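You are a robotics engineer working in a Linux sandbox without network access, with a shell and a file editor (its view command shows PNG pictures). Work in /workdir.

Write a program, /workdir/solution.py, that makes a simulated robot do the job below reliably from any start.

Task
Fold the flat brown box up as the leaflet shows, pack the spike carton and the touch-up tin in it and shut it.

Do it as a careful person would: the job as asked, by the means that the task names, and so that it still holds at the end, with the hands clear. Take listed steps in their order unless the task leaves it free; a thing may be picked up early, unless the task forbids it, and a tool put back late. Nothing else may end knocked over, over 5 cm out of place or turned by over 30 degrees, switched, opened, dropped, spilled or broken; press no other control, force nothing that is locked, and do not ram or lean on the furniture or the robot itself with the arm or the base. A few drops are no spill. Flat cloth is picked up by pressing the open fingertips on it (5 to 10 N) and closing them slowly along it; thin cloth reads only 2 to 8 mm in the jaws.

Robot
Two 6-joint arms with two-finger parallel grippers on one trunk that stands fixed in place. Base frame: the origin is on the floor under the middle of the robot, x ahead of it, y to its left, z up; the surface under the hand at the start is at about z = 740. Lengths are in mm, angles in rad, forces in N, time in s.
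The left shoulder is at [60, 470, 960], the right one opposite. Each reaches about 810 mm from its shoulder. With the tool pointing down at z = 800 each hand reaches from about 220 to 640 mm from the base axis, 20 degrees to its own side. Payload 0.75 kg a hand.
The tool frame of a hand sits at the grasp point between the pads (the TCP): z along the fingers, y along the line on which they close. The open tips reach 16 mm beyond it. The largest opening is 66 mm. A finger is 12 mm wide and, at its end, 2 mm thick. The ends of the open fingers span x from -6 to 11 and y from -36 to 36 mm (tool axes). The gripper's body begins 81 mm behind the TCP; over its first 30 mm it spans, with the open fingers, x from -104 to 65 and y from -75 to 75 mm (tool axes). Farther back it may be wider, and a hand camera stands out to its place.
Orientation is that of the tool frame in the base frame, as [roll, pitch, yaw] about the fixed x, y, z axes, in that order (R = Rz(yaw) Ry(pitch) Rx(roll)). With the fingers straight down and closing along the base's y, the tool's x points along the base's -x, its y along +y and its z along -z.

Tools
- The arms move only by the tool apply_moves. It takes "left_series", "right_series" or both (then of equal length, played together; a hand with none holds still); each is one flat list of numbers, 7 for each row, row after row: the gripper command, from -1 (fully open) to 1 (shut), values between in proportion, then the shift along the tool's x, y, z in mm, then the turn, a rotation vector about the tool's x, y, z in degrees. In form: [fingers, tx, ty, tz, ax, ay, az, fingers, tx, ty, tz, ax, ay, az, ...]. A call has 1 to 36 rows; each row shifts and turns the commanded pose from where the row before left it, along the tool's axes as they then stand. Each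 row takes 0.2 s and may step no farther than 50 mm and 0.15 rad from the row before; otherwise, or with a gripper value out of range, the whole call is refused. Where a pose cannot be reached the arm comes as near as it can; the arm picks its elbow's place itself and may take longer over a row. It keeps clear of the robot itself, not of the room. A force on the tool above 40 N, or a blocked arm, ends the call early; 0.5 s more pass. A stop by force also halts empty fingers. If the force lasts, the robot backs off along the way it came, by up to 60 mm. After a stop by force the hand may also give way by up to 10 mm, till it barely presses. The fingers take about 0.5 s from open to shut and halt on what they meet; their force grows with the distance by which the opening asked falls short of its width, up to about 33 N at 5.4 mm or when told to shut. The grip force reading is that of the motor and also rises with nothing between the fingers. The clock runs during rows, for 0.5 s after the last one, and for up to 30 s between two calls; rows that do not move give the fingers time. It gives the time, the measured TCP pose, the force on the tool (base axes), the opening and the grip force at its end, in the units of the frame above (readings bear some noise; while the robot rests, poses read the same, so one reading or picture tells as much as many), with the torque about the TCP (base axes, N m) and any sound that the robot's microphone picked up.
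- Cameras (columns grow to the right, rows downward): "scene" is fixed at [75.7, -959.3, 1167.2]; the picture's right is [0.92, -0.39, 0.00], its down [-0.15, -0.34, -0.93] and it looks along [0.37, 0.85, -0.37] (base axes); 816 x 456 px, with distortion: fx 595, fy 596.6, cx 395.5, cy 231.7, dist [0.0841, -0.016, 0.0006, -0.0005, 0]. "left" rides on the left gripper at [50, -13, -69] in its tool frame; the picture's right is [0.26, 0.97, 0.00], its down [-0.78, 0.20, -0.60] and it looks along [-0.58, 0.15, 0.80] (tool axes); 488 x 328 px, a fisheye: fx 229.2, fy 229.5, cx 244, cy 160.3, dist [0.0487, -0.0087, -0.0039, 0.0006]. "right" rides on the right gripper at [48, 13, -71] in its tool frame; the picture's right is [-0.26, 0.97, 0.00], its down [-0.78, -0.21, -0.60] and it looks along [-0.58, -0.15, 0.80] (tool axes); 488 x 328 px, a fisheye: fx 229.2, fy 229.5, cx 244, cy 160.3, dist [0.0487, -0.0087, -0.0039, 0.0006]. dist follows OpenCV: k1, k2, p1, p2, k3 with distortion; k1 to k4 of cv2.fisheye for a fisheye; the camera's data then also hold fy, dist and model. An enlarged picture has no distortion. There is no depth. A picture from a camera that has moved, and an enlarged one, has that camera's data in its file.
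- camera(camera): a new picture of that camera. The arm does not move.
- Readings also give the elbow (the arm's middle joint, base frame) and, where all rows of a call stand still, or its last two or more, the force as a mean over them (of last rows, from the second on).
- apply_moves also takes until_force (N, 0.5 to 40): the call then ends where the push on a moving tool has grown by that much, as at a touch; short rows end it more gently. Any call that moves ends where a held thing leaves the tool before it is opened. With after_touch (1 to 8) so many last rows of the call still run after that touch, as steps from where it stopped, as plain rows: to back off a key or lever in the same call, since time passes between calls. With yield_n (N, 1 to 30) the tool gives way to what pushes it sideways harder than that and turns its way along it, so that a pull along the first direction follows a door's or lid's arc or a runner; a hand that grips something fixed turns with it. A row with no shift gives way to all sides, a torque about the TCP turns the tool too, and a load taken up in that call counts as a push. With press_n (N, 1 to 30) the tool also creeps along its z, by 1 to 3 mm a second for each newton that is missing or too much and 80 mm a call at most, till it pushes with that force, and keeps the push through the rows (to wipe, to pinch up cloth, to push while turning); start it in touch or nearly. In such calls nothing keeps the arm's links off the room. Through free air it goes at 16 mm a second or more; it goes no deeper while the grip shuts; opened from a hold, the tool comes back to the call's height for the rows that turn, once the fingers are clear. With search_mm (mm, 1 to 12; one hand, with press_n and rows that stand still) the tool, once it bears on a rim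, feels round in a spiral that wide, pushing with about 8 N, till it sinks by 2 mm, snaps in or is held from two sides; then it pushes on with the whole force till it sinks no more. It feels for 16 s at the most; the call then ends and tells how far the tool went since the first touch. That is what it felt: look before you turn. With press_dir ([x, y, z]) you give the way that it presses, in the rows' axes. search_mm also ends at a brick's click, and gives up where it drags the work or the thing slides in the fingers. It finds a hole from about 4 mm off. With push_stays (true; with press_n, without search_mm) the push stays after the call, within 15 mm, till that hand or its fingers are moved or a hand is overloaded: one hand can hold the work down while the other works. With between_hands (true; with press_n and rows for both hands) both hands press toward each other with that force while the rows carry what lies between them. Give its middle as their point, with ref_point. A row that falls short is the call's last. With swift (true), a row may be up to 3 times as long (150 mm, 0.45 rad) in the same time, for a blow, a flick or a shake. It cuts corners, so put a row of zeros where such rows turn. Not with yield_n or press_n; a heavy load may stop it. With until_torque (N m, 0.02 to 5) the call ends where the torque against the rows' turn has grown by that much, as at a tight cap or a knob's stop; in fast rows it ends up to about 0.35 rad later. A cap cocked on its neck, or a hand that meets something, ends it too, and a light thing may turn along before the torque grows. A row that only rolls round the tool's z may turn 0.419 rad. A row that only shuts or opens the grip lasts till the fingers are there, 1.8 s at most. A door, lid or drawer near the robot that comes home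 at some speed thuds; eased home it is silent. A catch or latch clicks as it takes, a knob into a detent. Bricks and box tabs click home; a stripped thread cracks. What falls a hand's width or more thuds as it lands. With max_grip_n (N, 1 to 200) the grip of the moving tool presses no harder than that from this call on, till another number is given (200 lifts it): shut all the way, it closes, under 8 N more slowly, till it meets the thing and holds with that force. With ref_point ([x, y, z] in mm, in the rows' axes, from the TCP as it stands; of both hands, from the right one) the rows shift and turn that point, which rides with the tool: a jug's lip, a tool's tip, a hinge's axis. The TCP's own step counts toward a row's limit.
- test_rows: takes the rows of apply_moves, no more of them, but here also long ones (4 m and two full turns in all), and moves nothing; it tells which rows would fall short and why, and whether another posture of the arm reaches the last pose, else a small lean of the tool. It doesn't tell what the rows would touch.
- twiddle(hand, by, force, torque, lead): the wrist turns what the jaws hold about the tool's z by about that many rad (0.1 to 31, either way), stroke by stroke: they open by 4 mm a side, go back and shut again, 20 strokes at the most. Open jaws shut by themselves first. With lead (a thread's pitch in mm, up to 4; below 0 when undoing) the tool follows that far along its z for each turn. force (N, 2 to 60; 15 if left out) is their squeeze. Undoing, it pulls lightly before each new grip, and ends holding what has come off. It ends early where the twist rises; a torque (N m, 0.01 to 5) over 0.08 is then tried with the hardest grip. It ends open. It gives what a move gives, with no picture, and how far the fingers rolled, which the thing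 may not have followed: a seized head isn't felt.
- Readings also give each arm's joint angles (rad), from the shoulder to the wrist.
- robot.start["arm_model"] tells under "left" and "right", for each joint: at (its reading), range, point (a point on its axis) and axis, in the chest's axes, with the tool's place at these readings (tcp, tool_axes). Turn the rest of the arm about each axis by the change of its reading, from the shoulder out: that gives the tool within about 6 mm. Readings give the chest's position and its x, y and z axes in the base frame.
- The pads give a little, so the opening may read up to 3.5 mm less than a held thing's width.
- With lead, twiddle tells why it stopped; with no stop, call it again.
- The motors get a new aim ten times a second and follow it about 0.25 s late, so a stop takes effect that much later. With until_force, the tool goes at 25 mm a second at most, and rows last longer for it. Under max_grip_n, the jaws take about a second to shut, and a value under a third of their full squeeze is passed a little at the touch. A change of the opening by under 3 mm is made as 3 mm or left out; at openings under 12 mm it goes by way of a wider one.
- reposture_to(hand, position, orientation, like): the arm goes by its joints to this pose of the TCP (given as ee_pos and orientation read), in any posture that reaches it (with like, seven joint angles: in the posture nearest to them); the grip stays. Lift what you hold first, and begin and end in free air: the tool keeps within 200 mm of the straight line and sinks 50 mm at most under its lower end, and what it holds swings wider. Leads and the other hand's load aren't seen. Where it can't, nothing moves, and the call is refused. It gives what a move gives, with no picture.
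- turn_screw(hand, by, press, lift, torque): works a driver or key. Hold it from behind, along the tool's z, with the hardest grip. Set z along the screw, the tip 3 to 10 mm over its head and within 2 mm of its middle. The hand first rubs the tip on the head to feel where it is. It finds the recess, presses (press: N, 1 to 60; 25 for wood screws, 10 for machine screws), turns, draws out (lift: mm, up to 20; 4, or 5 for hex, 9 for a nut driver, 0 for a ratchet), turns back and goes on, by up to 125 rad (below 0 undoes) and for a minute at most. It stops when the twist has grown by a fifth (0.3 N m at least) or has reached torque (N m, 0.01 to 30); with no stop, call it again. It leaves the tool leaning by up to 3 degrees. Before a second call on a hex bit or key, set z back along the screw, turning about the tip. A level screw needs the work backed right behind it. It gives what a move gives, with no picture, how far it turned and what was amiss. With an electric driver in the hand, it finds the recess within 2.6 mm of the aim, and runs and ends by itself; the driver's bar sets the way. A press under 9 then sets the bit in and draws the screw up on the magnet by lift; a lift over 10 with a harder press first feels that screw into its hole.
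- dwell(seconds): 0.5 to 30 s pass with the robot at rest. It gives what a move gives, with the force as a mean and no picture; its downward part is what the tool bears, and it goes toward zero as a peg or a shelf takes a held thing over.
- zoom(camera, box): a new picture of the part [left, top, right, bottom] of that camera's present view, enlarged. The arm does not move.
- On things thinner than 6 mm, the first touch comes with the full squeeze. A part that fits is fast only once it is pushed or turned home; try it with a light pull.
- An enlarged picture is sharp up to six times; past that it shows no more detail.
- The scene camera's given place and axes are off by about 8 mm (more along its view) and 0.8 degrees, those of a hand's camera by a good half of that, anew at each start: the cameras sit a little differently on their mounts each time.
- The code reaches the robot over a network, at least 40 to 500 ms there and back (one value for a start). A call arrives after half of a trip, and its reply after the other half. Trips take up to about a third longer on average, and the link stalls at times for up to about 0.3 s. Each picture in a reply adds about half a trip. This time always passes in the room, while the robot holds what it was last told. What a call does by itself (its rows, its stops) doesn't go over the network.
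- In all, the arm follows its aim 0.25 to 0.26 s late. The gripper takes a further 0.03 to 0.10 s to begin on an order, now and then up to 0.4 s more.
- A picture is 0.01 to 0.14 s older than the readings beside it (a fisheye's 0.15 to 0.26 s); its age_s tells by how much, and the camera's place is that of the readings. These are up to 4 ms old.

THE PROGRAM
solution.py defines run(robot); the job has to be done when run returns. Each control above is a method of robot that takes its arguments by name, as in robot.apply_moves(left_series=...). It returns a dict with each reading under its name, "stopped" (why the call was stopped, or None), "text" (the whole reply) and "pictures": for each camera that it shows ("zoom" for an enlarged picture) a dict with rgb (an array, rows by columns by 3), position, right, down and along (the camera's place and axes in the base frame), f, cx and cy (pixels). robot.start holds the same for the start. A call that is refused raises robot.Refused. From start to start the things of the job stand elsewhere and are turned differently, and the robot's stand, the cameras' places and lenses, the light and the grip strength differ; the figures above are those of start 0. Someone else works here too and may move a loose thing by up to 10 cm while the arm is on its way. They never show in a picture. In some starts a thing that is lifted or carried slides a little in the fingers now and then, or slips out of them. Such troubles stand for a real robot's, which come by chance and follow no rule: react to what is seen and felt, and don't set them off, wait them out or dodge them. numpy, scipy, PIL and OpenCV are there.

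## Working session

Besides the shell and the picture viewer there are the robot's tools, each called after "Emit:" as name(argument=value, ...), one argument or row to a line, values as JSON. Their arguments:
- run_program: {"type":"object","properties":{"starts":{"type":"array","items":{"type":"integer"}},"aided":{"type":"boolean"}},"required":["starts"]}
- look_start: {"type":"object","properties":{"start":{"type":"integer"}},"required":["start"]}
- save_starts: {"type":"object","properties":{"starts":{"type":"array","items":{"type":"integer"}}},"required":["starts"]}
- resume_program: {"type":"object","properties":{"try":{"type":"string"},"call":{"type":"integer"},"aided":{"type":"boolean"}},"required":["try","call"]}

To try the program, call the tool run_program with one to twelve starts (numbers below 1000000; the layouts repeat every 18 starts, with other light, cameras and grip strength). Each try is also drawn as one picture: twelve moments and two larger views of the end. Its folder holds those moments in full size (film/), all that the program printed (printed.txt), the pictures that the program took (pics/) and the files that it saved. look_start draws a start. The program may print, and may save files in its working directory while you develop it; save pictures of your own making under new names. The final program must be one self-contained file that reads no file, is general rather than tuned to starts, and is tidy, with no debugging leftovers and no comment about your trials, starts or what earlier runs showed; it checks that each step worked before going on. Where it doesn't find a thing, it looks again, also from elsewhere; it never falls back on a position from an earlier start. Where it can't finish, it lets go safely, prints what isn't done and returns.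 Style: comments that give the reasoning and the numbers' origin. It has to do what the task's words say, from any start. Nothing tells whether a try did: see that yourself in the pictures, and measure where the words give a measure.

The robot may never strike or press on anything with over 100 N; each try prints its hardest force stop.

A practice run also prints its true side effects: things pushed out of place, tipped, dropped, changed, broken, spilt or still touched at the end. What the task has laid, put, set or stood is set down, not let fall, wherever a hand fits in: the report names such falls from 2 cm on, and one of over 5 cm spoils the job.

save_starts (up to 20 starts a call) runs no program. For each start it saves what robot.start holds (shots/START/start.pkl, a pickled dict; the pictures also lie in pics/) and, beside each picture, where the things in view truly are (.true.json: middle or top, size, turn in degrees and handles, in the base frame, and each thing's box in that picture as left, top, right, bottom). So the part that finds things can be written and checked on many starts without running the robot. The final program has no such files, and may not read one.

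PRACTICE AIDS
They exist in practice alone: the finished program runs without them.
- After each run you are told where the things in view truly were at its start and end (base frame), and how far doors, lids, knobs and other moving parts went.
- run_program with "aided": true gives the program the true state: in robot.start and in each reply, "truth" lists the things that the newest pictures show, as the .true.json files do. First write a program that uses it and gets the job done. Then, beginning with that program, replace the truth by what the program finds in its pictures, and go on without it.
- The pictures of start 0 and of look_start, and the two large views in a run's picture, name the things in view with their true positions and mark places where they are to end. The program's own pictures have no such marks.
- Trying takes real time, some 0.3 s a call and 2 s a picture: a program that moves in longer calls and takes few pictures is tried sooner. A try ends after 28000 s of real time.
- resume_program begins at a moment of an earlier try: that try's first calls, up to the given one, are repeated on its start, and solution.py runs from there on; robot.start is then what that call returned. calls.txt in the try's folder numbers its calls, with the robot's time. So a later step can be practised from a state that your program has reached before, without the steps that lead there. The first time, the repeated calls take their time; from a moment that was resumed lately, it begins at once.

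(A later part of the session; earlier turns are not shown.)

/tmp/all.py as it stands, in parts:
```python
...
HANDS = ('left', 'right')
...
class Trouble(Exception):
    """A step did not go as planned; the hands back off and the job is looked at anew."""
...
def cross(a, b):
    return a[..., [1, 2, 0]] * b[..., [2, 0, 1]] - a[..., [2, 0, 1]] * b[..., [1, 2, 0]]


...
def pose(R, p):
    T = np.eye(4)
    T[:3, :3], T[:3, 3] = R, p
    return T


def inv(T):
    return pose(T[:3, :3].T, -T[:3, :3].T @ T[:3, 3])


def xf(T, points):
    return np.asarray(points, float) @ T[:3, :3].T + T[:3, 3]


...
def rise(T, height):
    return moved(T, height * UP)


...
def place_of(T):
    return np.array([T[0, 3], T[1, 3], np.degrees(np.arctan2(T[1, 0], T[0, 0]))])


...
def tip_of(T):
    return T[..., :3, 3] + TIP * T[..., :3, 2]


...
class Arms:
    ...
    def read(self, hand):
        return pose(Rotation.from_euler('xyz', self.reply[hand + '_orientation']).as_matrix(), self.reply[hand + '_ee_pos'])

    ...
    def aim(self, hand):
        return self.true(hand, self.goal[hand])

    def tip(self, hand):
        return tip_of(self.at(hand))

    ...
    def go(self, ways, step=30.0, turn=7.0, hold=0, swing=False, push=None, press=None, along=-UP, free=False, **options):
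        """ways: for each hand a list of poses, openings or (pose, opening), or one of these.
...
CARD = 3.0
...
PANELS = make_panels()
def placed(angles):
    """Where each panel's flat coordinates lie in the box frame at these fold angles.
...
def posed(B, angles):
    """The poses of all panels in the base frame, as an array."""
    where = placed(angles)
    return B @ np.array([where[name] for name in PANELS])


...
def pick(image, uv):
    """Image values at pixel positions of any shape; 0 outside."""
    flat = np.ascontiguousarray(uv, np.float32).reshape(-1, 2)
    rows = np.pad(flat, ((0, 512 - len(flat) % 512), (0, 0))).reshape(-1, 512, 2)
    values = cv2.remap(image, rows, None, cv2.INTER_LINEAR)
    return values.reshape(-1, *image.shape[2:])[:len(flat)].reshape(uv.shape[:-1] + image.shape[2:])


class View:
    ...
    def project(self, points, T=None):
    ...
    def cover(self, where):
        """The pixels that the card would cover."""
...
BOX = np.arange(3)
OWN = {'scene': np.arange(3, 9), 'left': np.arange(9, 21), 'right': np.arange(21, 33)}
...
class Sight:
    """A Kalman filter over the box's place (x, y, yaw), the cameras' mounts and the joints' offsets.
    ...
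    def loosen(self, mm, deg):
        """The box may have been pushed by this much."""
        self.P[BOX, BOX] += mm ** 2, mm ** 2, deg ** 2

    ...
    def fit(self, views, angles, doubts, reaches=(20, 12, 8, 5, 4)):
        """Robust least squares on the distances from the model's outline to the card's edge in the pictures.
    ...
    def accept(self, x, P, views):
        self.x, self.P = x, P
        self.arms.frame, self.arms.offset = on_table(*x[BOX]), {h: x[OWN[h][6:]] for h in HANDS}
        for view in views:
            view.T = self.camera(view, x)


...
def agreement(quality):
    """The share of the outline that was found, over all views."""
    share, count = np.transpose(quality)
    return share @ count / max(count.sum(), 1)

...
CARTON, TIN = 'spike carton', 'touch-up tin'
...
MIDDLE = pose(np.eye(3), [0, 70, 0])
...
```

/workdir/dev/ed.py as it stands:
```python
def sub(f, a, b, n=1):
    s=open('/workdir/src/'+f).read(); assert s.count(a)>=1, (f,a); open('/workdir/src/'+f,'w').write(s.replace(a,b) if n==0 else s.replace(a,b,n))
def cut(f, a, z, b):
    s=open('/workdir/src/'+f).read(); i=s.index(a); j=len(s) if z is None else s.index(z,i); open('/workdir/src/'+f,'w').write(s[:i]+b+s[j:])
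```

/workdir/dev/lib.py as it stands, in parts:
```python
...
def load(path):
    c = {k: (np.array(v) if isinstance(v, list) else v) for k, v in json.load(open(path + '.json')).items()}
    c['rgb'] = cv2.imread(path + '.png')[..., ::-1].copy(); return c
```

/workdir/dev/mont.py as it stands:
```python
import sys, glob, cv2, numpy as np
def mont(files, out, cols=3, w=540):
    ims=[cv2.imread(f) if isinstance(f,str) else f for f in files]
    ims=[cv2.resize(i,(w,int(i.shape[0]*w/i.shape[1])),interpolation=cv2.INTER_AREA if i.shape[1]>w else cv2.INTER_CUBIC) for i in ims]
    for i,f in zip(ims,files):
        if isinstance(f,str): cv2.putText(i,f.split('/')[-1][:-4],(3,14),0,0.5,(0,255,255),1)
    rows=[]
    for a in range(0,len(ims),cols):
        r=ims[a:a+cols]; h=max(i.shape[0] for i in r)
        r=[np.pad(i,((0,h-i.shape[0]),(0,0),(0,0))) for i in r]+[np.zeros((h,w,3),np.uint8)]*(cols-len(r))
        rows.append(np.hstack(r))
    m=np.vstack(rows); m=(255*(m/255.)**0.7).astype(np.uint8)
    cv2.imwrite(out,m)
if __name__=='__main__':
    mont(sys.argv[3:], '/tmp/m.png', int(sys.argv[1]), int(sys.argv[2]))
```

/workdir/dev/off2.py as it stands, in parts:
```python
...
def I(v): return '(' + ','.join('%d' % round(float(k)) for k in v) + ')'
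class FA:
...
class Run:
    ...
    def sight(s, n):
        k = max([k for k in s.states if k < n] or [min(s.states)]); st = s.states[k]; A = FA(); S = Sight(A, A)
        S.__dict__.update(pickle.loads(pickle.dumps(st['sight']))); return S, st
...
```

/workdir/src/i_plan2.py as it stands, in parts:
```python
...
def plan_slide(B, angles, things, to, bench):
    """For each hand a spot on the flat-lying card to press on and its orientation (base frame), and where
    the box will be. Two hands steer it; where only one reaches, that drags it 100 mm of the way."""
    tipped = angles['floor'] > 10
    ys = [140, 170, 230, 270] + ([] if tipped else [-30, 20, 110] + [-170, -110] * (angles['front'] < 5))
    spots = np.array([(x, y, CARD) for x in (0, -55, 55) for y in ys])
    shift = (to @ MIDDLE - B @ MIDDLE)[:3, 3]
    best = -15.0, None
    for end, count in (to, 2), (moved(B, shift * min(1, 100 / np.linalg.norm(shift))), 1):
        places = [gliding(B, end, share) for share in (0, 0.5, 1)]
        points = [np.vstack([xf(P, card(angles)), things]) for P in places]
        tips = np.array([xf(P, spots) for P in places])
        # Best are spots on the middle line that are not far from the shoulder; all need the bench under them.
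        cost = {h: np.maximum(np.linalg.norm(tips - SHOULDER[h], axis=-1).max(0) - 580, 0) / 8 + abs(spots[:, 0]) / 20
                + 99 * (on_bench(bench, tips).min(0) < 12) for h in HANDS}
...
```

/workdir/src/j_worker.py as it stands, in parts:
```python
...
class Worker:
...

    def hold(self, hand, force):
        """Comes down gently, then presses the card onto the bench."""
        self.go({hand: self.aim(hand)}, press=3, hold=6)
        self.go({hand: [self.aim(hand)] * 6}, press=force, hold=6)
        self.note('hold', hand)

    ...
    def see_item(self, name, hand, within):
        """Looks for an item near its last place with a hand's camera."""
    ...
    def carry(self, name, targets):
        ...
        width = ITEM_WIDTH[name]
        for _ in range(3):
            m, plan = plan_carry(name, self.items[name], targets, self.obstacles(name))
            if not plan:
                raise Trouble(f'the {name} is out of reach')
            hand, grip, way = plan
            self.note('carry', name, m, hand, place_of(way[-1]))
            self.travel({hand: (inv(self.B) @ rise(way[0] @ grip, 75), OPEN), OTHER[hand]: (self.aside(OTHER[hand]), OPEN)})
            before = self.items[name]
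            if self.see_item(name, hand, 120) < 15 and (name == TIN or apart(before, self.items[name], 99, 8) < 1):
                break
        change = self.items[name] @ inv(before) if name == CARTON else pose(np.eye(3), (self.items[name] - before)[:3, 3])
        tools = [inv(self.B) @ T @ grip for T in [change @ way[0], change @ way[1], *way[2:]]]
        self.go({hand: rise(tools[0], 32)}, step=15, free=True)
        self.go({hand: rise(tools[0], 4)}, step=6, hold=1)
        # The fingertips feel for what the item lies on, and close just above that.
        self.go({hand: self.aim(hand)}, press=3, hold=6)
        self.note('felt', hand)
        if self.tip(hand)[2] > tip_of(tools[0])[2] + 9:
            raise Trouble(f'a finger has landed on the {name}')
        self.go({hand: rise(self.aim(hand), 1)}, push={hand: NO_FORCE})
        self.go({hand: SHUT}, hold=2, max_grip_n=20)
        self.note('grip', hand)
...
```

View /tmp/m.png

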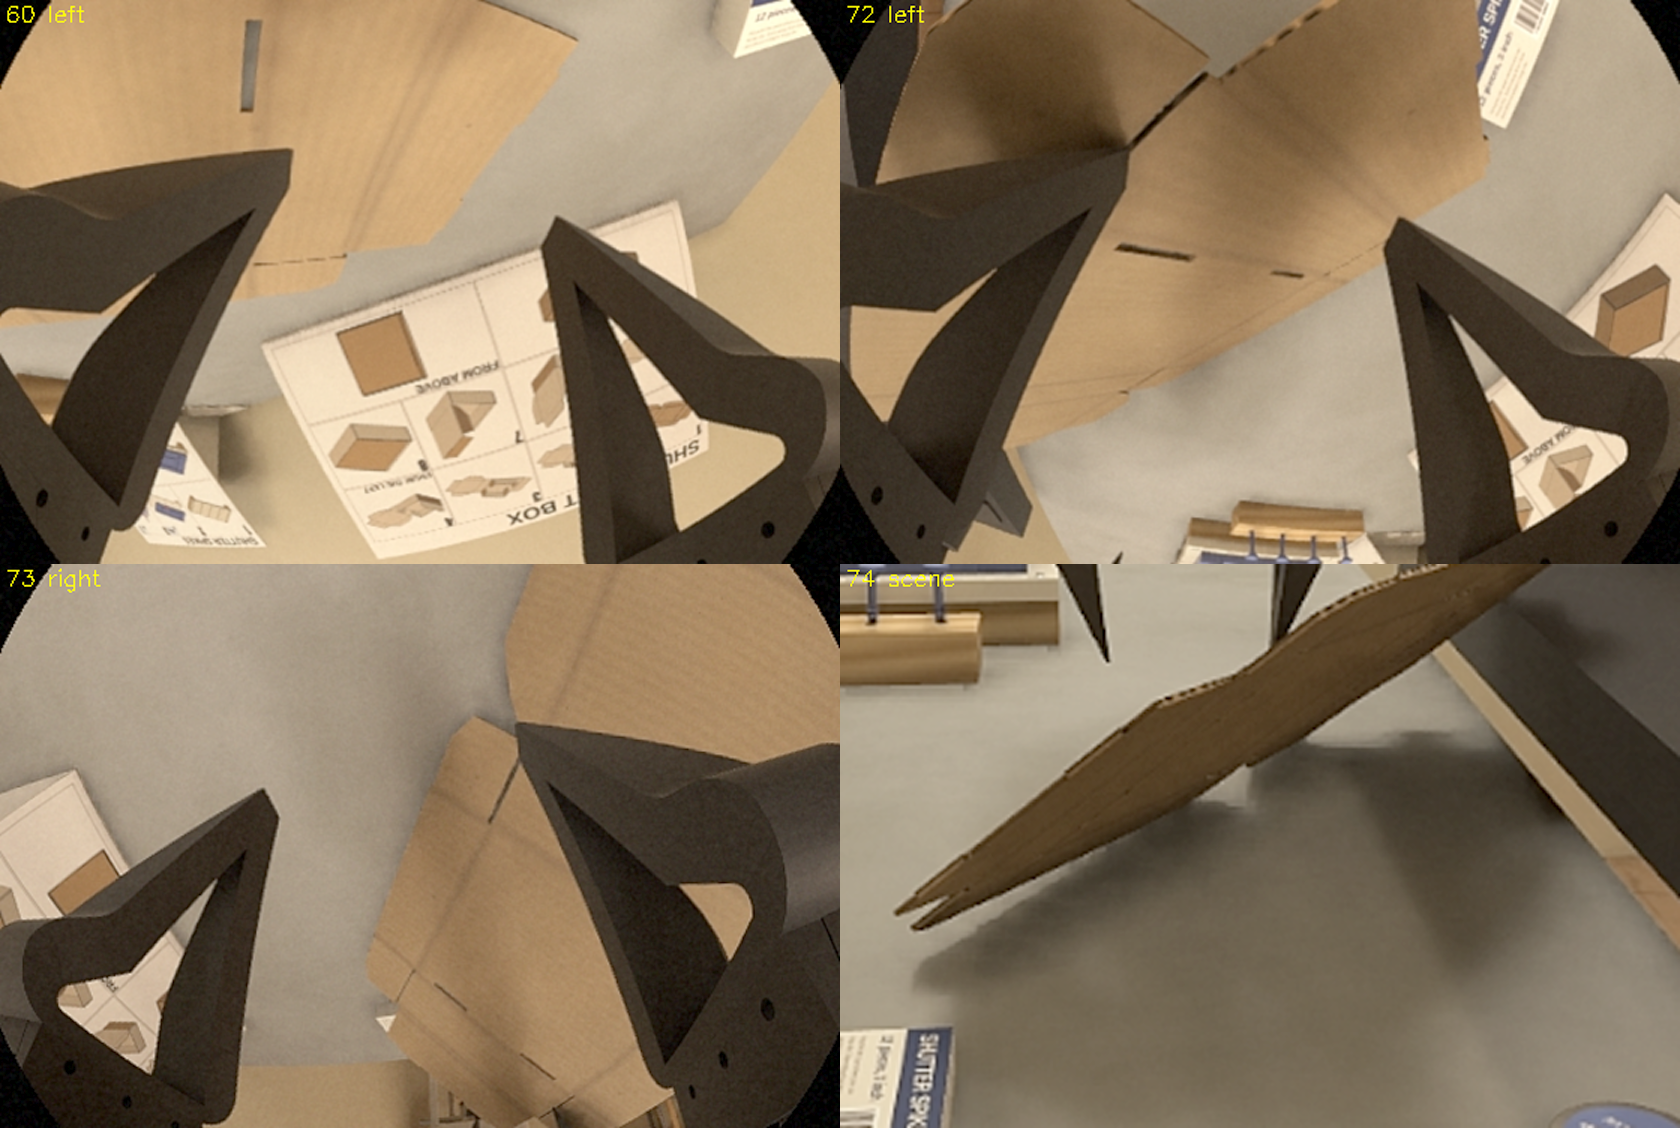

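```bash
cd /workdir
python3 - <<'E'
exec(open('dev/ed.py').read())
sub('i_plan2.py', """    spots = np.array([(x, y, CARD) for x in (0, -55, 55) for y in ys])
""", """    # Beside the front and back walls are slits, in which a fingertip that slips would catch.
    spots = np.array([(x, y, CARD) for x in (0, -55, 55) for y in ys if x == 0 or not 100 < abs(y) < 150])
""")
cut('j_worker.py', "        change = self.items[name] @ inv(before) if name == CARTON", "        self.go({hand: rise(tools[0], 4)}, step=6, hold=1)", """        change = lambda: self.items[name] @ inv(before) if name == CARTON else pose(np.eye(3), (self.items[name] - before)[:3, 3])
        over = lambda: rise(inv(self.B) @ change() @ way[0] @ grip, 36)
        # The jaws have only 6 mm to spare on either side, so the hand looks again from close by.
        self.settle(hand, over())
        if self.see_item(name, hand, 30) > 15:
            raise Trouble(f'the {name} has moved')
        self.settle(hand, over())
        tools = [inv(self.B) @ T @ grip for T in [change() @ way[0], change() @ way[1], *way[2:]]]
""")
sub('j_worker.py', """    def hold(self, hand, force):""", """    def settle(self, hand, T):
        \"\"\"Goes to T and corrects till the fingertips are within 2 mm of it.\"\"\"
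        for _ in range(4):
            self.go({hand: T}, step=12, hold=1, free=True)
            if np.linalg.norm((self.tip(hand) - tip_of(T)) * [1, 1, 0.4]) < 2:
                break

    def hold(self, hand, force):""")
sub('j_worker.py', """            before = self.items[name]
            if self.see_item(name, hand, 120)""", """            self.settle(hand, self.aim(hand))
            before = self.items[name]
            if self.see_item(name, hand, 120)""")
E
sed -n '/def carry/,/felt/p' src/j_worker.py; grep "look lrs\|====" runs/083_start12/log.txt | cut -c1-130 | awk '{printf "%s; ", ($2=="====" ? "\n" $3 $4 $5 : $1)}'; cat dev/vw.py; cat dev/dry.sh
```

```text
    def carry(self, name, targets):
        """Takes an item to one of the targets (base frame) and sets it down."""
        width = ITEM_WIDTH[name]
        for _ in range(3):
            m, plan = plan_carry(name, self.items[name], targets, self.obstacles(name))
            if not plan:
                raise Trouble(f'the {name} is out of reach')
            hand, grip, way = plan
            self.note('carry', name, m, hand, place_of(way[-1]))
            self.travel({hand: (inv(self.B) @ rise(way[0] @ grip, 75), OPEN), OTHER[hand]: (self.aside(OTHER[hand]), OPEN)})
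            self.settle(hand, self.aim(hand))
            before = self.items[name]
            if self.see_item(name, hand, 120) < 15 and (name == TIN or apart(before, self.items[name], 99, 8) < 1):
                break
        change = lambda: self.items[name] @ inv(before) if name == CARTON else pose(np.eye(3), (self.items[name] - before)[:3, 3])
        over = lambda: rise(inv(self.B) @ change() @ way[0] @ grip, 36)
        # The jaws have only 6 mm to spare on either side, so the hand looks again from close by.
        self.settle(hand, over())
        if self.see_item(name, hand, 30) > 15:
            raise Trouble(f'the {name} has moved')
        self.settle(hand, over())
        tools = [inv(self.B) @ T @ grip for T in [change() @ way[0], change() @ way[1], *way[2:]]]
        self.go({hand: rise(tools[0], 4)}, step=6, hold=1)
        # The fingertips feel for what the item lies on, and close just above that.
        self.go({hand: self.aim(hand)}, press=3, hold=6)
        self.note('felt', hand)

nearsidet=9; 64; 
farsidet=123; 80; 106; 
backear+t=208; 123; 
backear-t=244; 140; 
frontear+t=278; 157; 
frontear-t=317; 173; 190; 
frontbentt=375; 211; 
frontwallt=409; 256; 
tabst=486real=699; 271; 
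backwallt=514; 287; 303; 329; 
wing+t=615real=866; 355; 
wing-t=668real=937; 381; 
flapt=727real=1012; 405; 
lidupt=774; 420; 
tabsagaint=796; 435; 
spikecartont=823; 
touch-uptint=850; 
lidshutt=879; 492; """vw.py RUN n,n,... [layer]: pictures of these calls"""
exec(open('/workdir/dev/off2.py').read())
R=Run(sys.argv[1]); want=list(map(int,sys.argv[2].split(','))); ims=[]
for s in R.shots:
    if s['n'] in want:
        im=np.ascontiguousarray(s['picture']['rgb'][...,::-1])
        if s['name']=='scene':
            S,st=R.sight(s['n']); v=R.view(s,S); u,w=v.project(np.array([*s['place'][:2],760])).astype(int)
            u=np.clip(u-150,0,816-300); w=np.clip(w-110,0,456-200); im=np.ascontiguousarray(im[w:w+200,u:u+300])
        im=cv2.resize(im,(560,376),interpolation=cv2.INTER_CUBIC); cv2.putText(im,'%d %s'%(s['n'],s['name']),(3,14),0,0.5,(0,255,255),1); ims.append(im)
mont(ims,'/tmp/m.png',int(sys.argv[3]) if len(sys.argv)>3 else 3,560 if len(sys.argv)<4 else 1680//int(sys.argv[3]))
#!/bin/bash
cd /workdir; python3 dev/dry2.py $1 > /tmp/d1.txt 2>&1 & python3 dev/dry2.py $2 > /tmp/d2.txt 2>&1; wait; cat /tmp/d1.txt /tmp/d2.txt | sed -E 's/back ear/be/g; s/front ear/fe/g; s/ side//g; s/spike //; s/touch-up //; s/front bent/prise/; s/ \| /|/g' | tr '\n' ' ' | sed -E 's/ +calls ([0-9]+) rows [0-9]+ cpu ([0-9]+) / n\1 cpu\2\n/g'
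```

```bash
cd /workdir && (dev/dry.sh 7,15 17,16 > /tmp/dry.txt 2>&1 &) ; python3 dev/vw.py 083_start12 104,105,106,138,139,140,171,172,173,209,210,211,254,255,256 3
```

```text
(no output)
```

View /tmp/m.png

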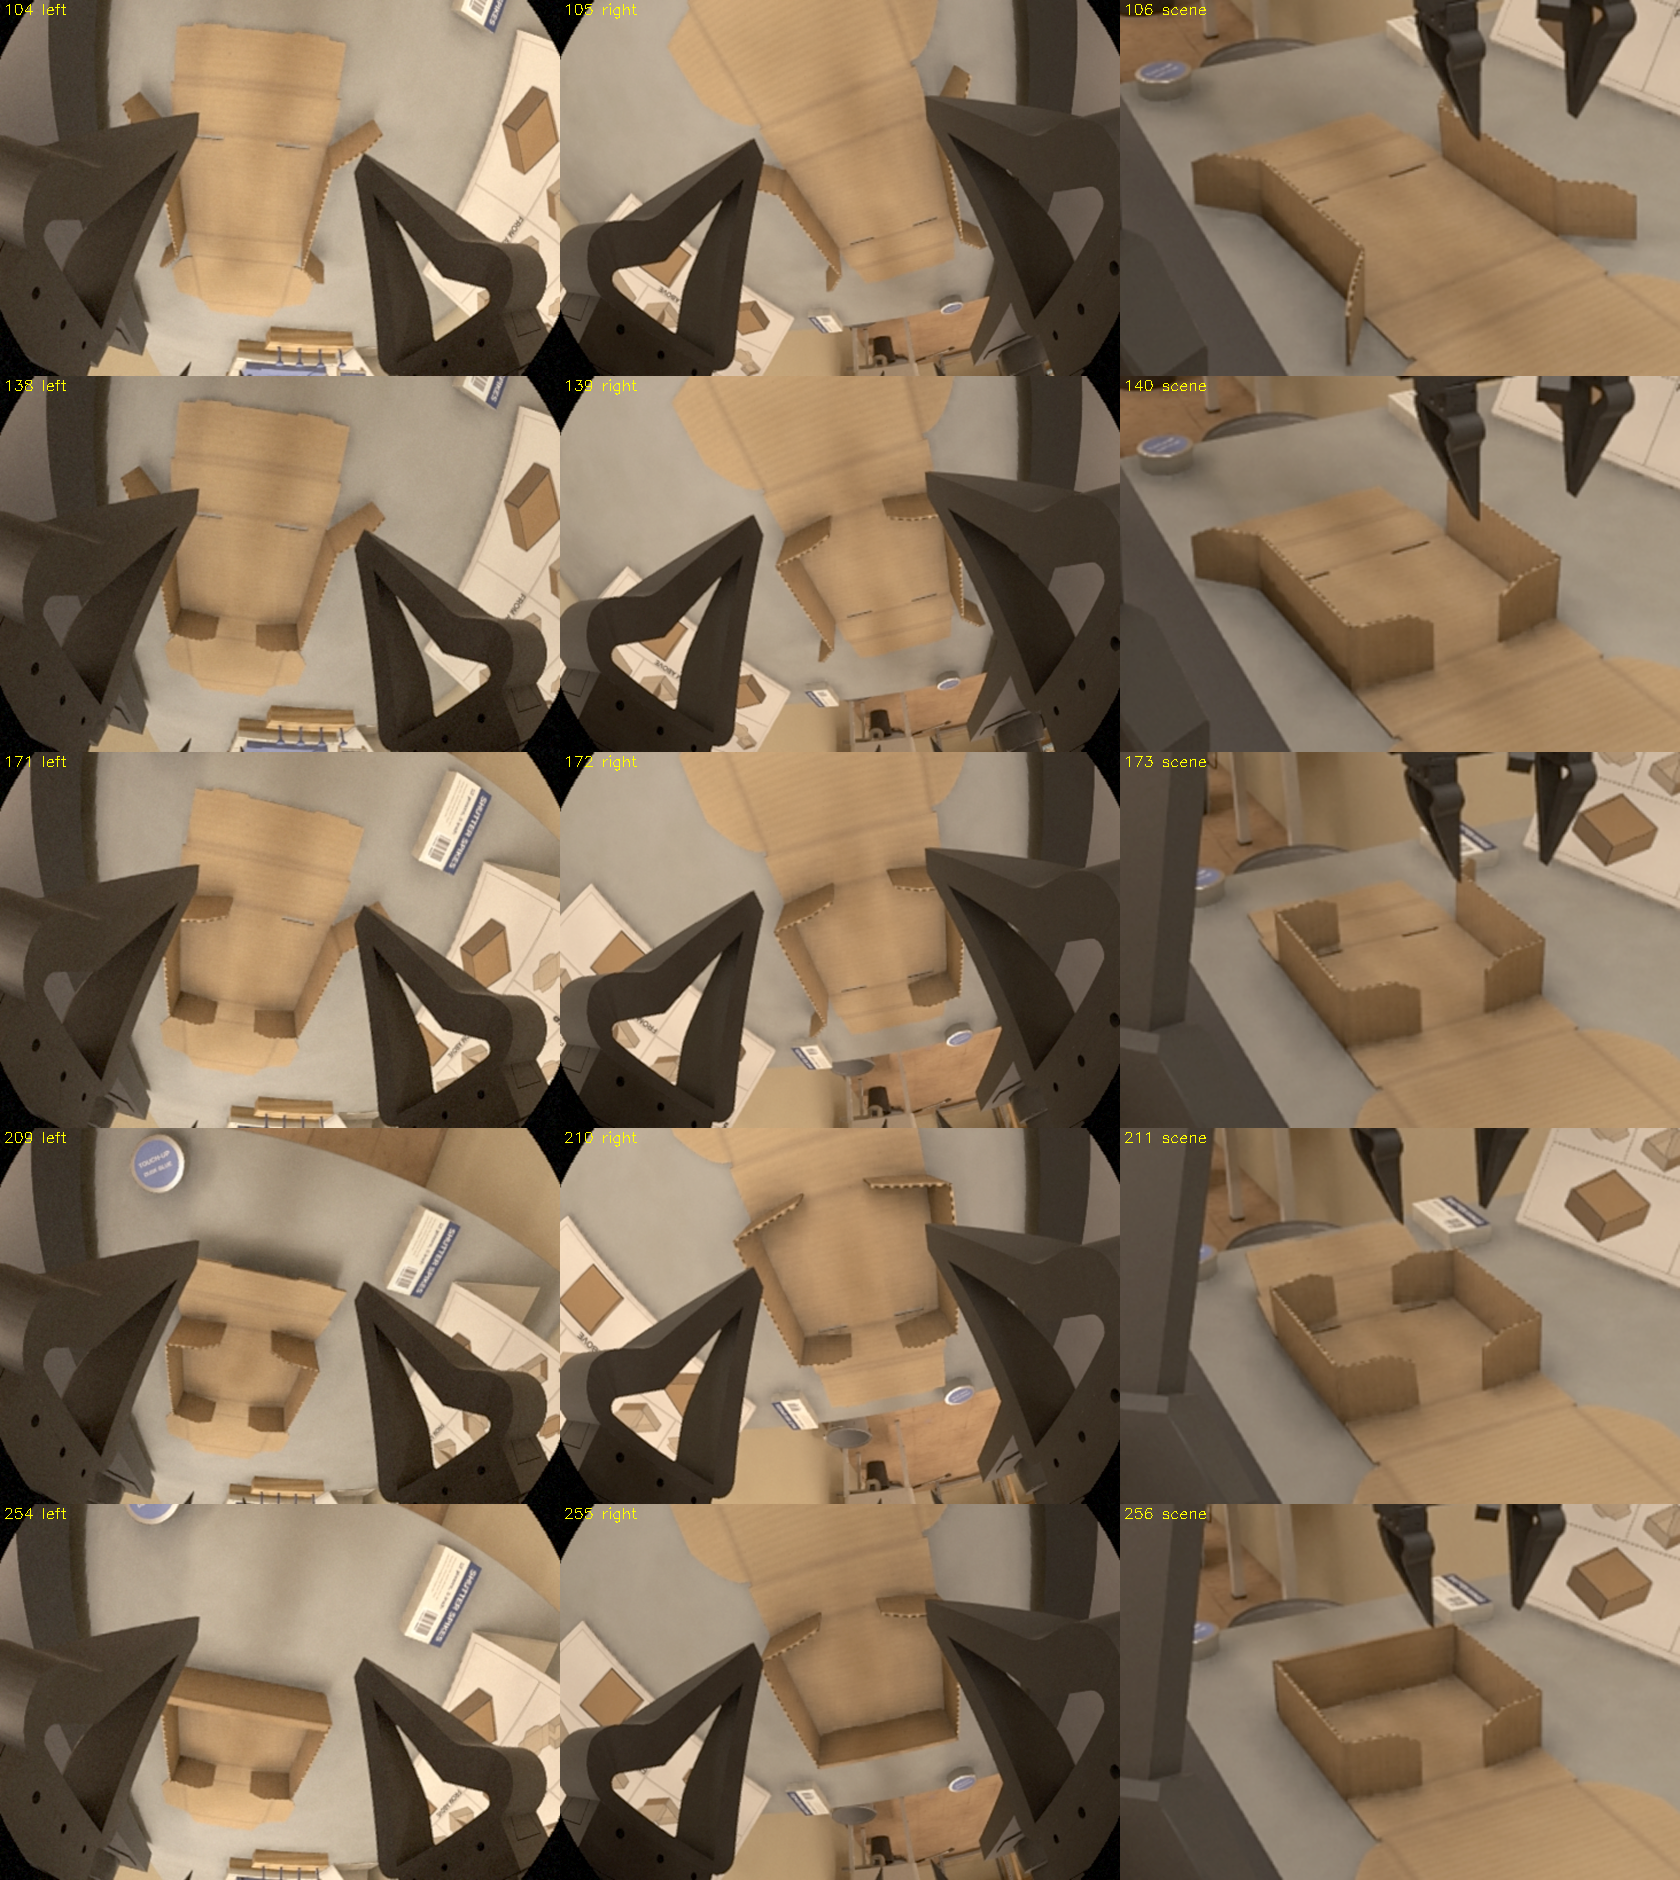

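```bash
cd /workdir && cat /tmp/dry.txt; cat > dev/mkset.py <<'E'
"""mkset.py RUN...: inspection triples with filter state and truth -> data/insp_RUN.pkl"""
exec(open('/workdir/dev/off2.py').read())
import os; os.makedirs('/workdir/data',exist_ok=True)
for d in sorted(sum((glob.glob(f'/workdir/runs/{r}') or glob.glob(f'/workdir/runs/{r}_start*') for r in sys.argv[1:]),[])):
    name=d.split('/')[-1]; R=Run(name); out=[]; sh=R.shots; rec=pickle.load(open(d+'/rec.pkl','rb'))
    for i in range(len(sh)-2):
        tri=sh[i:i+3]
        if [s['name'] for s in tri]!=['left','right','scene'] or tri[2]['n']-tri[0]['n']!=2: continue
        if i>=2 and sh[i-1]['name']=='right' and tri[0]['n']-sh[i-1]['n']<=2: continue
        S,st=R.sight(tri[0]['n']); e=[e for e in rec if e['n']<tri[0]['n']][-1]
        S.x[BOX]=place_of(e['frame'])
        for h in HANDS: S.x[OWN[h][6:]]=e['offset'][h]
        out.append(dict(run=name,n=tri[2]['n'],what=st['what'],shots=[{k:s[k] for k in ('name','picture','read')} for s in tri],sight={k:v for k,v in S.__dict__.items() if k not in('robot','arms')},
                        true=tri[2]['angles'],place=tri[2]['place'],before=st['job']['angles'],items=st['job']['items']))
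    if out: pickle.dump(out,open(f'/workdir/data/insp_{name}.pkl','wb'))
    print(name,len(out),end='; ')
E
python3 dev/mkset.py 082 083; du -sh data; df -h /workdir | tail -1
```

```text
7|near: park ton 19 carry24l(530,195,90) park tin 19 carry20l(235,135,0) slide5 17|far: slide20 13|be+: 20|be-: 23|fe+: 9|fe-: slide20 18|prise: 35|front wall: 14|tabs: 30|back wall: slide20 23|wing+: 8|wing-: 11|flap: 22|lid up:|tabs again: 34|carton: 14 carry14l(374,3,90)|tin: 11 carry11l(435,3,150)|lid shut: 32 n397 cpu20
15|near: park ton 18 carry22l(545,165,120) park tin 18 carry20l(235,135,0) slide0 17|far: slide20 13|be+: 20|be-: 23|fe+: 9|fe-: slide20 18|prise: 35|front wall: 14|tabs: 30|back wall: slide20 23|wing+: 8|wing-: 11|flap: 22|lid up:|tabs again: 34|carton: 13 carry13l(374,3,90)|tin: 11 carry11l(435,3,150)|lid shut: 32 n397 cpu15
17|near: park ton 9 carry4l(575,135,0) park tin 14 carry21l(240,130,30) slide7 17|far: slide20 13|be+: 20|be-: 23|fe+: 9|fe-: slide19 18|prise: 35|front wall: 14|tabs: 30|back wall: slide20 23|wing+: 8|wing-: 11|flap: 22|lid up:|tabs again: 34|carton: 10 carry10l(374,3,-90)|tin: 15 carry15l(435,3,150)|lid shut: 32 n395 cpu21
16|near: park ton 16 carry21r(340,-345,-180) park tin 18 carry23l(575,200,0) slide13 17|far: slide20 13|be-: 9|be+: slide20 29|fe-: 18|fe+: 18|prise: 35|front wall: 14|tabs: 30|back wall: slide20 23|wing-: 8|wing+: 11|flap: 22|lid up:|tabs again: 34|carton: 14 carry14r(374,-3,90)|tin: 14 carry14l(435,-3,180)|lid shut: 32 n395 cpu20
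082_start19 20; 082_start24 0; 082_start25 0; 082_start26 23; 082_start27 0; 082_start28 21; 082_start29 0; 082_start30 0; 082_start31 23; 082_start33 0; 082_start34 20; 082_start35 0; 083_start1 0; 083_start11 21; 083_start12 20; 083_start15 21; 083_start16 21; 083_start17 23; 083_start18 21; 083_start2 21; 083_start21 20; 083_start6 20; 083_start7 1; 083_start9 21; 661M	data
/dev/vda        252G  5.4G   76G   7% /
```

```bash
cd /workdir && cat > src/g_sight2.py <<'E'

# ---------------------------------------------------------------- reading the fold angles

def stencil(outline):
    """A panel's shape on a 1 mm grid that begins at (-150, -200)."""
    return cv2.fillPoly(np.zeros((550, 300), np.uint8), [np.int32(np.round(np.add(outline, (150, 200))))], 1)


STENCILS = {name: stencil(panel[3]) for name, panel in PANELS.items()}


class Rays:
    """The pixels of some views that may show the box, as rays in the box frame, about 2.5 mm apart at the box."""

    def __init__(self, views, B):
        parts = []
        for k, view in enumerate(views):
            T = inv(B) @ view.T
            middle = MIDDLE[:3, 3] - T[:3, 3]
            step = 2.5 / max(np.linalg.norm(middle), 300)
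            u, v = np.meshgrid(*[np.arange(-half, half, step) for half in np.array(view.size[::-1]) / 2 / view.lens['f']])
            r = np.hypot(u, v)
            way = np.stack([u * np.sinc(r / np.pi), v * np.sinc(r / np.pi), np.cos(r)], -1).reshape(-1, 3) @ T[:3, :3].T
            way = way[np.linalg.norm(cross(way, middle), axis=1) < 300]
            uv = view.project(xf(B, T[:3, 3] + 500 * way))
            values = pick(np.dstack([view.tint, view.light, view.known, np.ones_like(view.known)]), uv)
            parts.append(np.c_[np.tile(T[:3, 3], (len(way), 1)), way, values[:, :3], np.full(len(way), k), uv][values[:, 3] > 0.99])
        rays = np.vstack(parts)
        self.start, self.way, self.uv = rays[:, :3], rays[:, 3:6], rays[:, 10:]
        self.tint, self.light, self.known, self.view = rays[:, 6:10].T

    def cast(self, where, names, depth=None):
        depth = np.full(len(self.way), 1e4)
        face = np.full(len(self.way), -1)
        normal = np.zeros((len(self.way), 3))
        for name in names:
            T = where[name]
            start, way = xf(inv(T), self.start), self.way @ T[:3, :3]
            t = (CARD / 2 - start[:, 2]) / way[:, 2]
            hit = (t > 0) & (t < depth) & (pick(STENCILS[name], (start + t[:, None] * way)[:, :2] + (150, 200)) > 0)
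            depth[hit], face[hit] = t[hit], list(PANELS).index(name)
            normal[hit] = -np.sign(way[hit, 2:]) * T[:3, 2]
        return depth, face, normal
E
cat > dev/iset.py <<'E'
exec(open('/workdir/dev/off2.py').read())
def load(run): return pickle.load(open(f'/workdir/data/insp_{run}.pkl','rb'))
RUNS=[f.split('insp_')[1][:-4] for f in sorted(glob.glob('/workdir/data/insp_*.pkl'))]
def setup(e):
    A=FA(); S=Sight(A,A); S.__dict__.update(pickle.loads(pickle.dumps(e['sight']))); views=[]
    for s in e['shots']: A.cur=s; views.append(S.view(s['name']))
    return S,views
def truefit(e):
    S,views=setup(e); S.loosen(6,2); a={k:v if abs(v)>1.5 else 0. for k,v in e['true'].items()}
    x,P,ang,q=S.fit(views,a,{},(16,10,6,4)); S.accept(x,P,views); return S,views,a,q
E
cat > /tmp/s1.py <<'E'
exec(open('/workdir/dev/iset.py').read())
ims=[]
for run in RUNS:
    D=[e for e in load(run) if e['what']=='front bent']
    if not D: continue
    e=D[-1]; S,views,a,q=truefit(e); t=time.time(); R=Rays(views,S.arms.frame); d,f,n=R.cast(placed(a),PANELS); t=time.time()-t
    o='%s n=%d %.2fs q%.2f'%(run[4:],len(d),t,agreement(q))
    for k,v in enumerate(views):
        m=R.view==k; o+=' | '
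        flat=m&(n[:,2]>0.95)&(R.tint>0.5); up=m&(f>=0)&(abs(n[:,2])<0.3)&(R.tint>0.5)
        o+='%s %s k%.2f t%.1f,%.1f'%(I(100*np.percentile(R.light[flat],[5,50,95])),I(100*np.percentile(R.light[up],[5,50,95])),R.known[up].mean(),np.median(R.tint[flat]),np.median(R.tint[up]))
    print(o)
    v=views[2]; u,w=v.project(xf(S.arms.frame,[0,0,20])).astype(int); u=np.clip(u-130,0,816-260); w=np.clip(w-90,0,456-175)
    ims.append(cv2.resize(np.ascontiguousarray(e['shots'][2]['picture']['rgb'][w:w+175,u:u+260,::-1]),(336,226)))
    ims.append(cv2.resize(np.ascontiguousarray(e['shots'][0]['picture']['rgb'][...,::-1]),(336,226)))
mont(ims,'/tmp/m.png',6,300)
E
python3 /tmp/s1.py
```

```text
start19 n=132722 0.26s q0.99 | (-77,-33,-15) (-146,-87,-44) k0.40 t1.1,1.4 | (-47,-20,-4) (-120,-74,-35) k0.61 t1.0,1.3 | (-59,-20,-1) (-102,-67,-32) k0.79 t1.0,1.3
start26 n=132924 0.29s q0.99 | (-66,-20,-6) (-130,-72,-30) k0.65 t1.0,1.4 | (-47,-20,-6) (-113,-71,-33) k0.66 t1.0,1.3 | (-62,-24,-10) (-121,-74,-35) k0.66 t1.1,1.3
start28 n=120656 0.19s q0.97 | (-87,-32,-8) (-155,-86,-43) k0.39 t1.1,1.5 | (-44,-17,3) (-116,-67,-34) k0.71 t1.0,1.3 | (-43,-18,1) (-101,-78,-42) k0.64 t1.1,1.6
start31 n=132090 0.27s q1.00 | (-72,-23,3) (-123,-89,-52) k0.32 t1.0,1.7 | (-74,-21,2) (-135,-77,-42) k0.57 t1.0,1.3 | (-43,6,13) (-101,-67,-44) k0.84 t0.9,1.3
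start34 n=131625 0.27s q0.96 | (-69,-25,-5) (-143,-74,-34) k0.56 t1.0,1.4 | (-42,-14,1) (-114,-69,-30) k0.70 t1.0,1.3 | (-63,-17,-2) (-107,-70,-35) k0.71 t1.0,1.4
start11 n=132559 0.28s q0.96 | (-71,-29,-12) (-137,-75,-42) k0.55 t1.0,1.4 | (-53,-20,-7) (-126,-79,-37) k0.54 t1.0,1.4 | (-140,-26,-10) (-129,-83,-45) k0.45 t1.0,1.4
start12 n=127910 0.26s q0.99 | (-68,-26,4) (-122,-86,-48) k0.40 t1.0,1.7 | (-59,-14,10) (-125,-64,-30) k0.68 t1.0,1.3 | (-33,7,17) (-89,-61,-34) k0.93 t0.9,1.4
start15 n=126922 0.24s q0.96 | (-56,-10,21) (-114,-75,-33) k0.57 t1.0,1.7 | (-71,-25,4) (-138,-75,-43) k0.55 t1.0,1.3 | (-59,0,12) (-109,-73,-43) k0.69 t0.9,1.5
start16 n=119482 0.23s q0.98 | (-70,-18,0) (-134,-73,-28) k0.59 t1.0,1.4 | (-48,-21,-5) (-122,-75,-36) k0.58 t1.0,1.3 | (-48,-19,-3) (-102,-73,-33) k0.72 t1.1,1.7
start17 n=131898 0.25s q1.00 | (-73,-25,2) (-115,-85,-46) k0.37 t1.0,1.6 | (-69,-15,11) (-126,-67,-34) k0.62 t1.0,1.3 | (-38,7,14) (-135,-63,-38) k0.81 t0.8,1.3
start18 n=132344 0.30s q0.99 | (-77,-33,-4) (-124,-91,-52) k0.28 t1.0,1.6 | (-63,-17,6) (-122,-64,-33) k0.67 t1.0,1.2 | (-45,2,11) (-96,-68,-43) k0.83 t0.9,1.3
start2 n=132201 0.30s q0.97 | (-91,-31,-14) (-156,-89,-44) k0.37 t1.0,1.4 | (-45,-21,-8) (-116,-72,-40) k0.68 t1.0,1.3 | (-71,-27,-14) (-105,-74,-45) k0.70 t1.0,1.3
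start21 n=127179 0.27s q0.99 | (-58,-18,8) (-112,-77,-40) k0.62 t1.0,1.7 | (-53,-10,14) (-118,-61,-27) k0.75 t1.0,1.3 | (-43,1,10) (-103,-74,-50) k0.73 t0.9,1.5
start6 n=131121 0.27s q0.98 | (-72,-20,-1) (-142,-70,-29) k0.65 t1.1,1.4 | (-49,-18,-2) (-120,-73,-30) k0.67 t1.0,1.4 | (-73,-21,-8) (-129,-83,-37) k0.46 t1.1,1.5
start9 n=132351 0.30s q0.99 | (-64,-21,9) (-121,-84,-41) k0.43 t1.0,1.7 | (-71,-25,4) (-139,-75,-42) k0.54 t1.0,1.3 | (-89,-17,10) (-155,-87,-44) k0.35 t0.9,1.7
```

View /tmp/m.png

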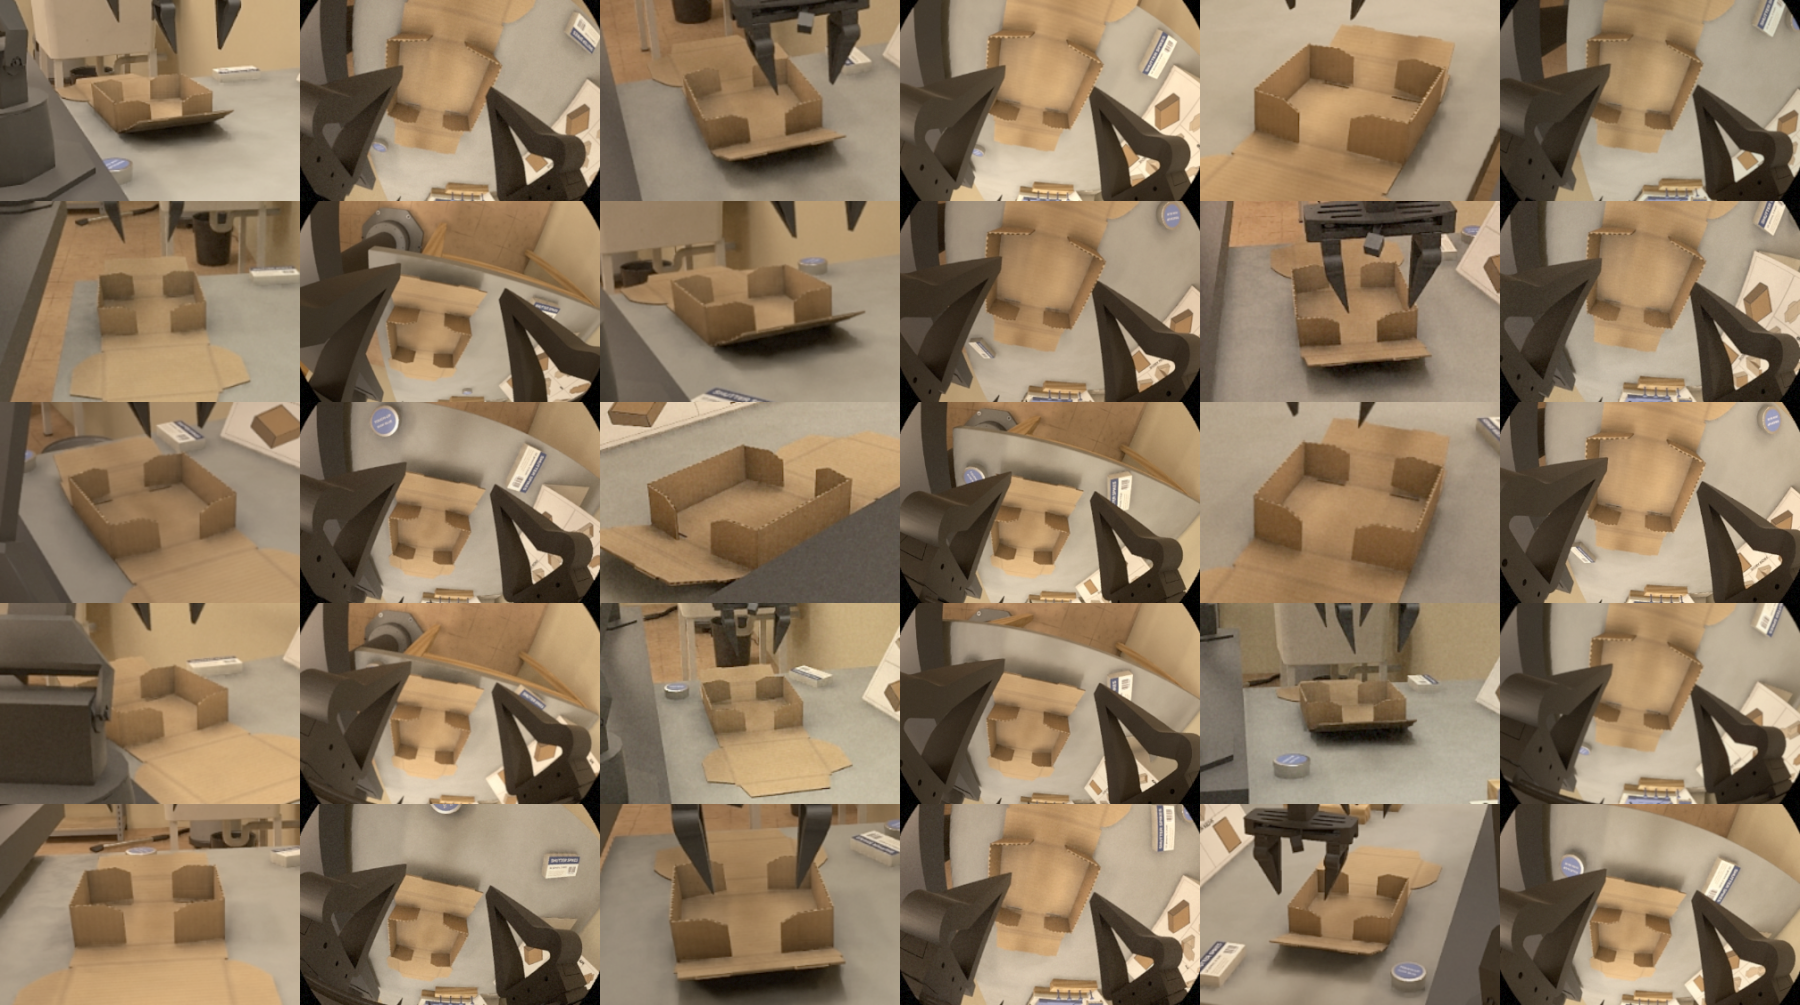

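```bash
cd /workdir && cat > /tmp/s2.py <<'E'
exec(open('/workdir/dev/iset.py').read())
from collections import defaultdict
acc=defaultdict(list)
for run in RUNS:
    for e in load(run)[3::3]:
        S,views,a,q=truefit(e); R=Rays(views,S.arms.frame); d,f,n=R.cast(placed(a),PANELS)
        for k,v in enumerate(views):
            m=R.view==k; c=m&(R.tint>0.7)&(f>=0); L0=np.percentile(R.light[c],85)
            for lo in np.arange(-1,1,0.25):
                s=c&(n[:,2]>=lo)&(n[:,2]<=lo+0.25)
                if s.sum()>150: acc[lo].append([*np.percentile(R.light[s]-L0,[15,50,85]),np.median(R.tint[s])])
            if k<2:
                fing=(v.light<-0.85)[190:,:]; acc['rob'].append(np.percentile(v.tint[190:,:][fing],[50,75,90,97]))
            dk=c&(R.light<-0.85); 
            if dk.sum()>100: acc['dk'].append(np.percentile(R.tint[dk],[5,15,30,50]))
np.set_printoptions(precision=2)
for k,v in acc.items(): print(k,len(v),np.mean(v,0),np.std(v,0))
e=load('083_start9')[8]; S,views,a,q=truefit(e); ims=[]
for v in views:
    for thr in (9,0.95):
        dark=cv2.morphologyEx(np.uint8((v.light<np.where(v.tint>-0.6,-0.85,-2))&(v.tint<thr)),cv2.MORPH_OPEN,np.ones((5,5),np.uint8))
        im=v.lens['rgb'][...,::-1].copy(); im[dark>0]=(255,0,0); ims.append(cv2.resize(im,(560,376)))
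mont(ims[::2]+ims[1::2],'/tmp/m.png',3,500)
E
python3 /tmp/s2.py
```

```text
-0.25 247 [-0.88 -0.63 -0.47  1.44] [0.21 0.13 0.12 0.17]
0.75 272 [-0.27 -0.1   0.03  1.  ] [0.11 0.05 0.04 0.05]
rob 186 [0.69 0.9  1.22 1.6 ] [0.08 0.11 0.16 0.27]
dk 271 [0.92 1.11 1.3  1.48] [0.18 0.23 0.26 0.28]
0.0 248 [-0.84 -0.57 -0.37  1.4 ] [0.19 0.16 0.14 0.15]
-1.0 13 [-1.58 -0.88 -0.71  1.39] [0.28 0.31 0.27 0.15]
-0.75 22 [-1.44 -1.19 -0.98  2.33] [0.05 0.05 0.05 0.12]
0.5 23 [-0.46 -0.26 -0.11  1.15] [0.26 0.19 0.17 0.15]
```

View /tmp/m.png

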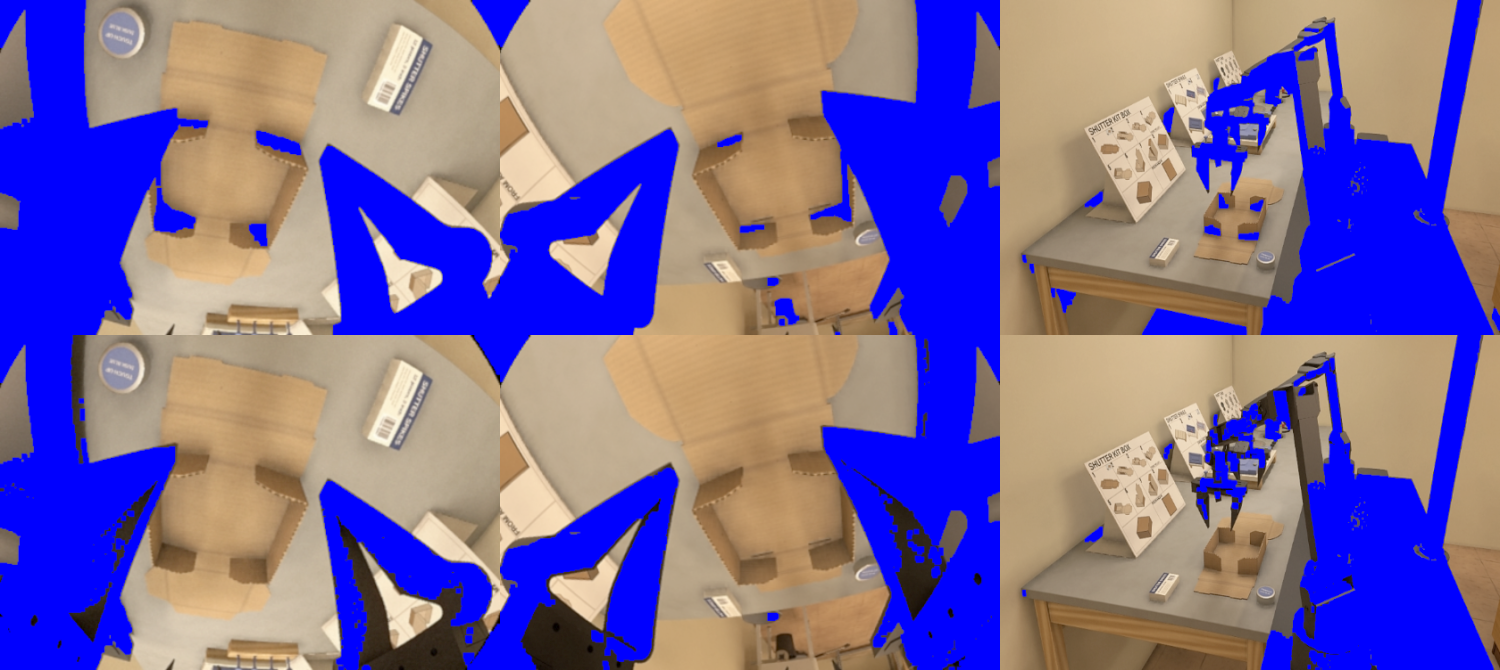

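```bash
cd /workdir && cat > /tmp/s3.py <<'E'
exec(open('/workdir/dev/iset.py').read())
H=np.zeros((3,2,120,160))
for run in RUNS:
    for e in load(run)[3::4]:
        S,views,a,q=truefit(e); where=posed(S.arms.frame,a)
        for k,v in enumerate(views):
            cov=v.cover(where); inside=cv2.erode(cov,np.ones((5,5)))>0; out=(cv2.dilate(cov,np.ones((7,7)))==0)&(cv2.dilate(cov,np.ones((81,81)))>0)
            for j,m in enumerate((inside,out)):
                H[j,int(k==2)]+=np.histogram2d(-v.light[m],v.tint[m],bins=(120,160),range=((-0.5,2.5),(-1,3)))[0]
ims=[]
for c in range(2):
    im=np.dstack([np.log1p(H[1,c])/9,np.log1p(H[1,c])/9,np.log1p(H[0,c])/9]); im=cv2.resize(np.uint8(np.clip(im,0,1)*255),(800,600),interpolation=cv2.INTER_NEAREST)
    for t in (0,1,2): cv2.line(im,((t+1)*200,0),((t+1)*200,600),(0,255,0)); cv2.line(im,(0,100+200*t),(800,100+200*t),(0,255,0))
    ims.append(im)
mont(ims,'/tmp/m.png',2,600)
E
python3 /tmp/s3.py
```

```text
(no output)
```

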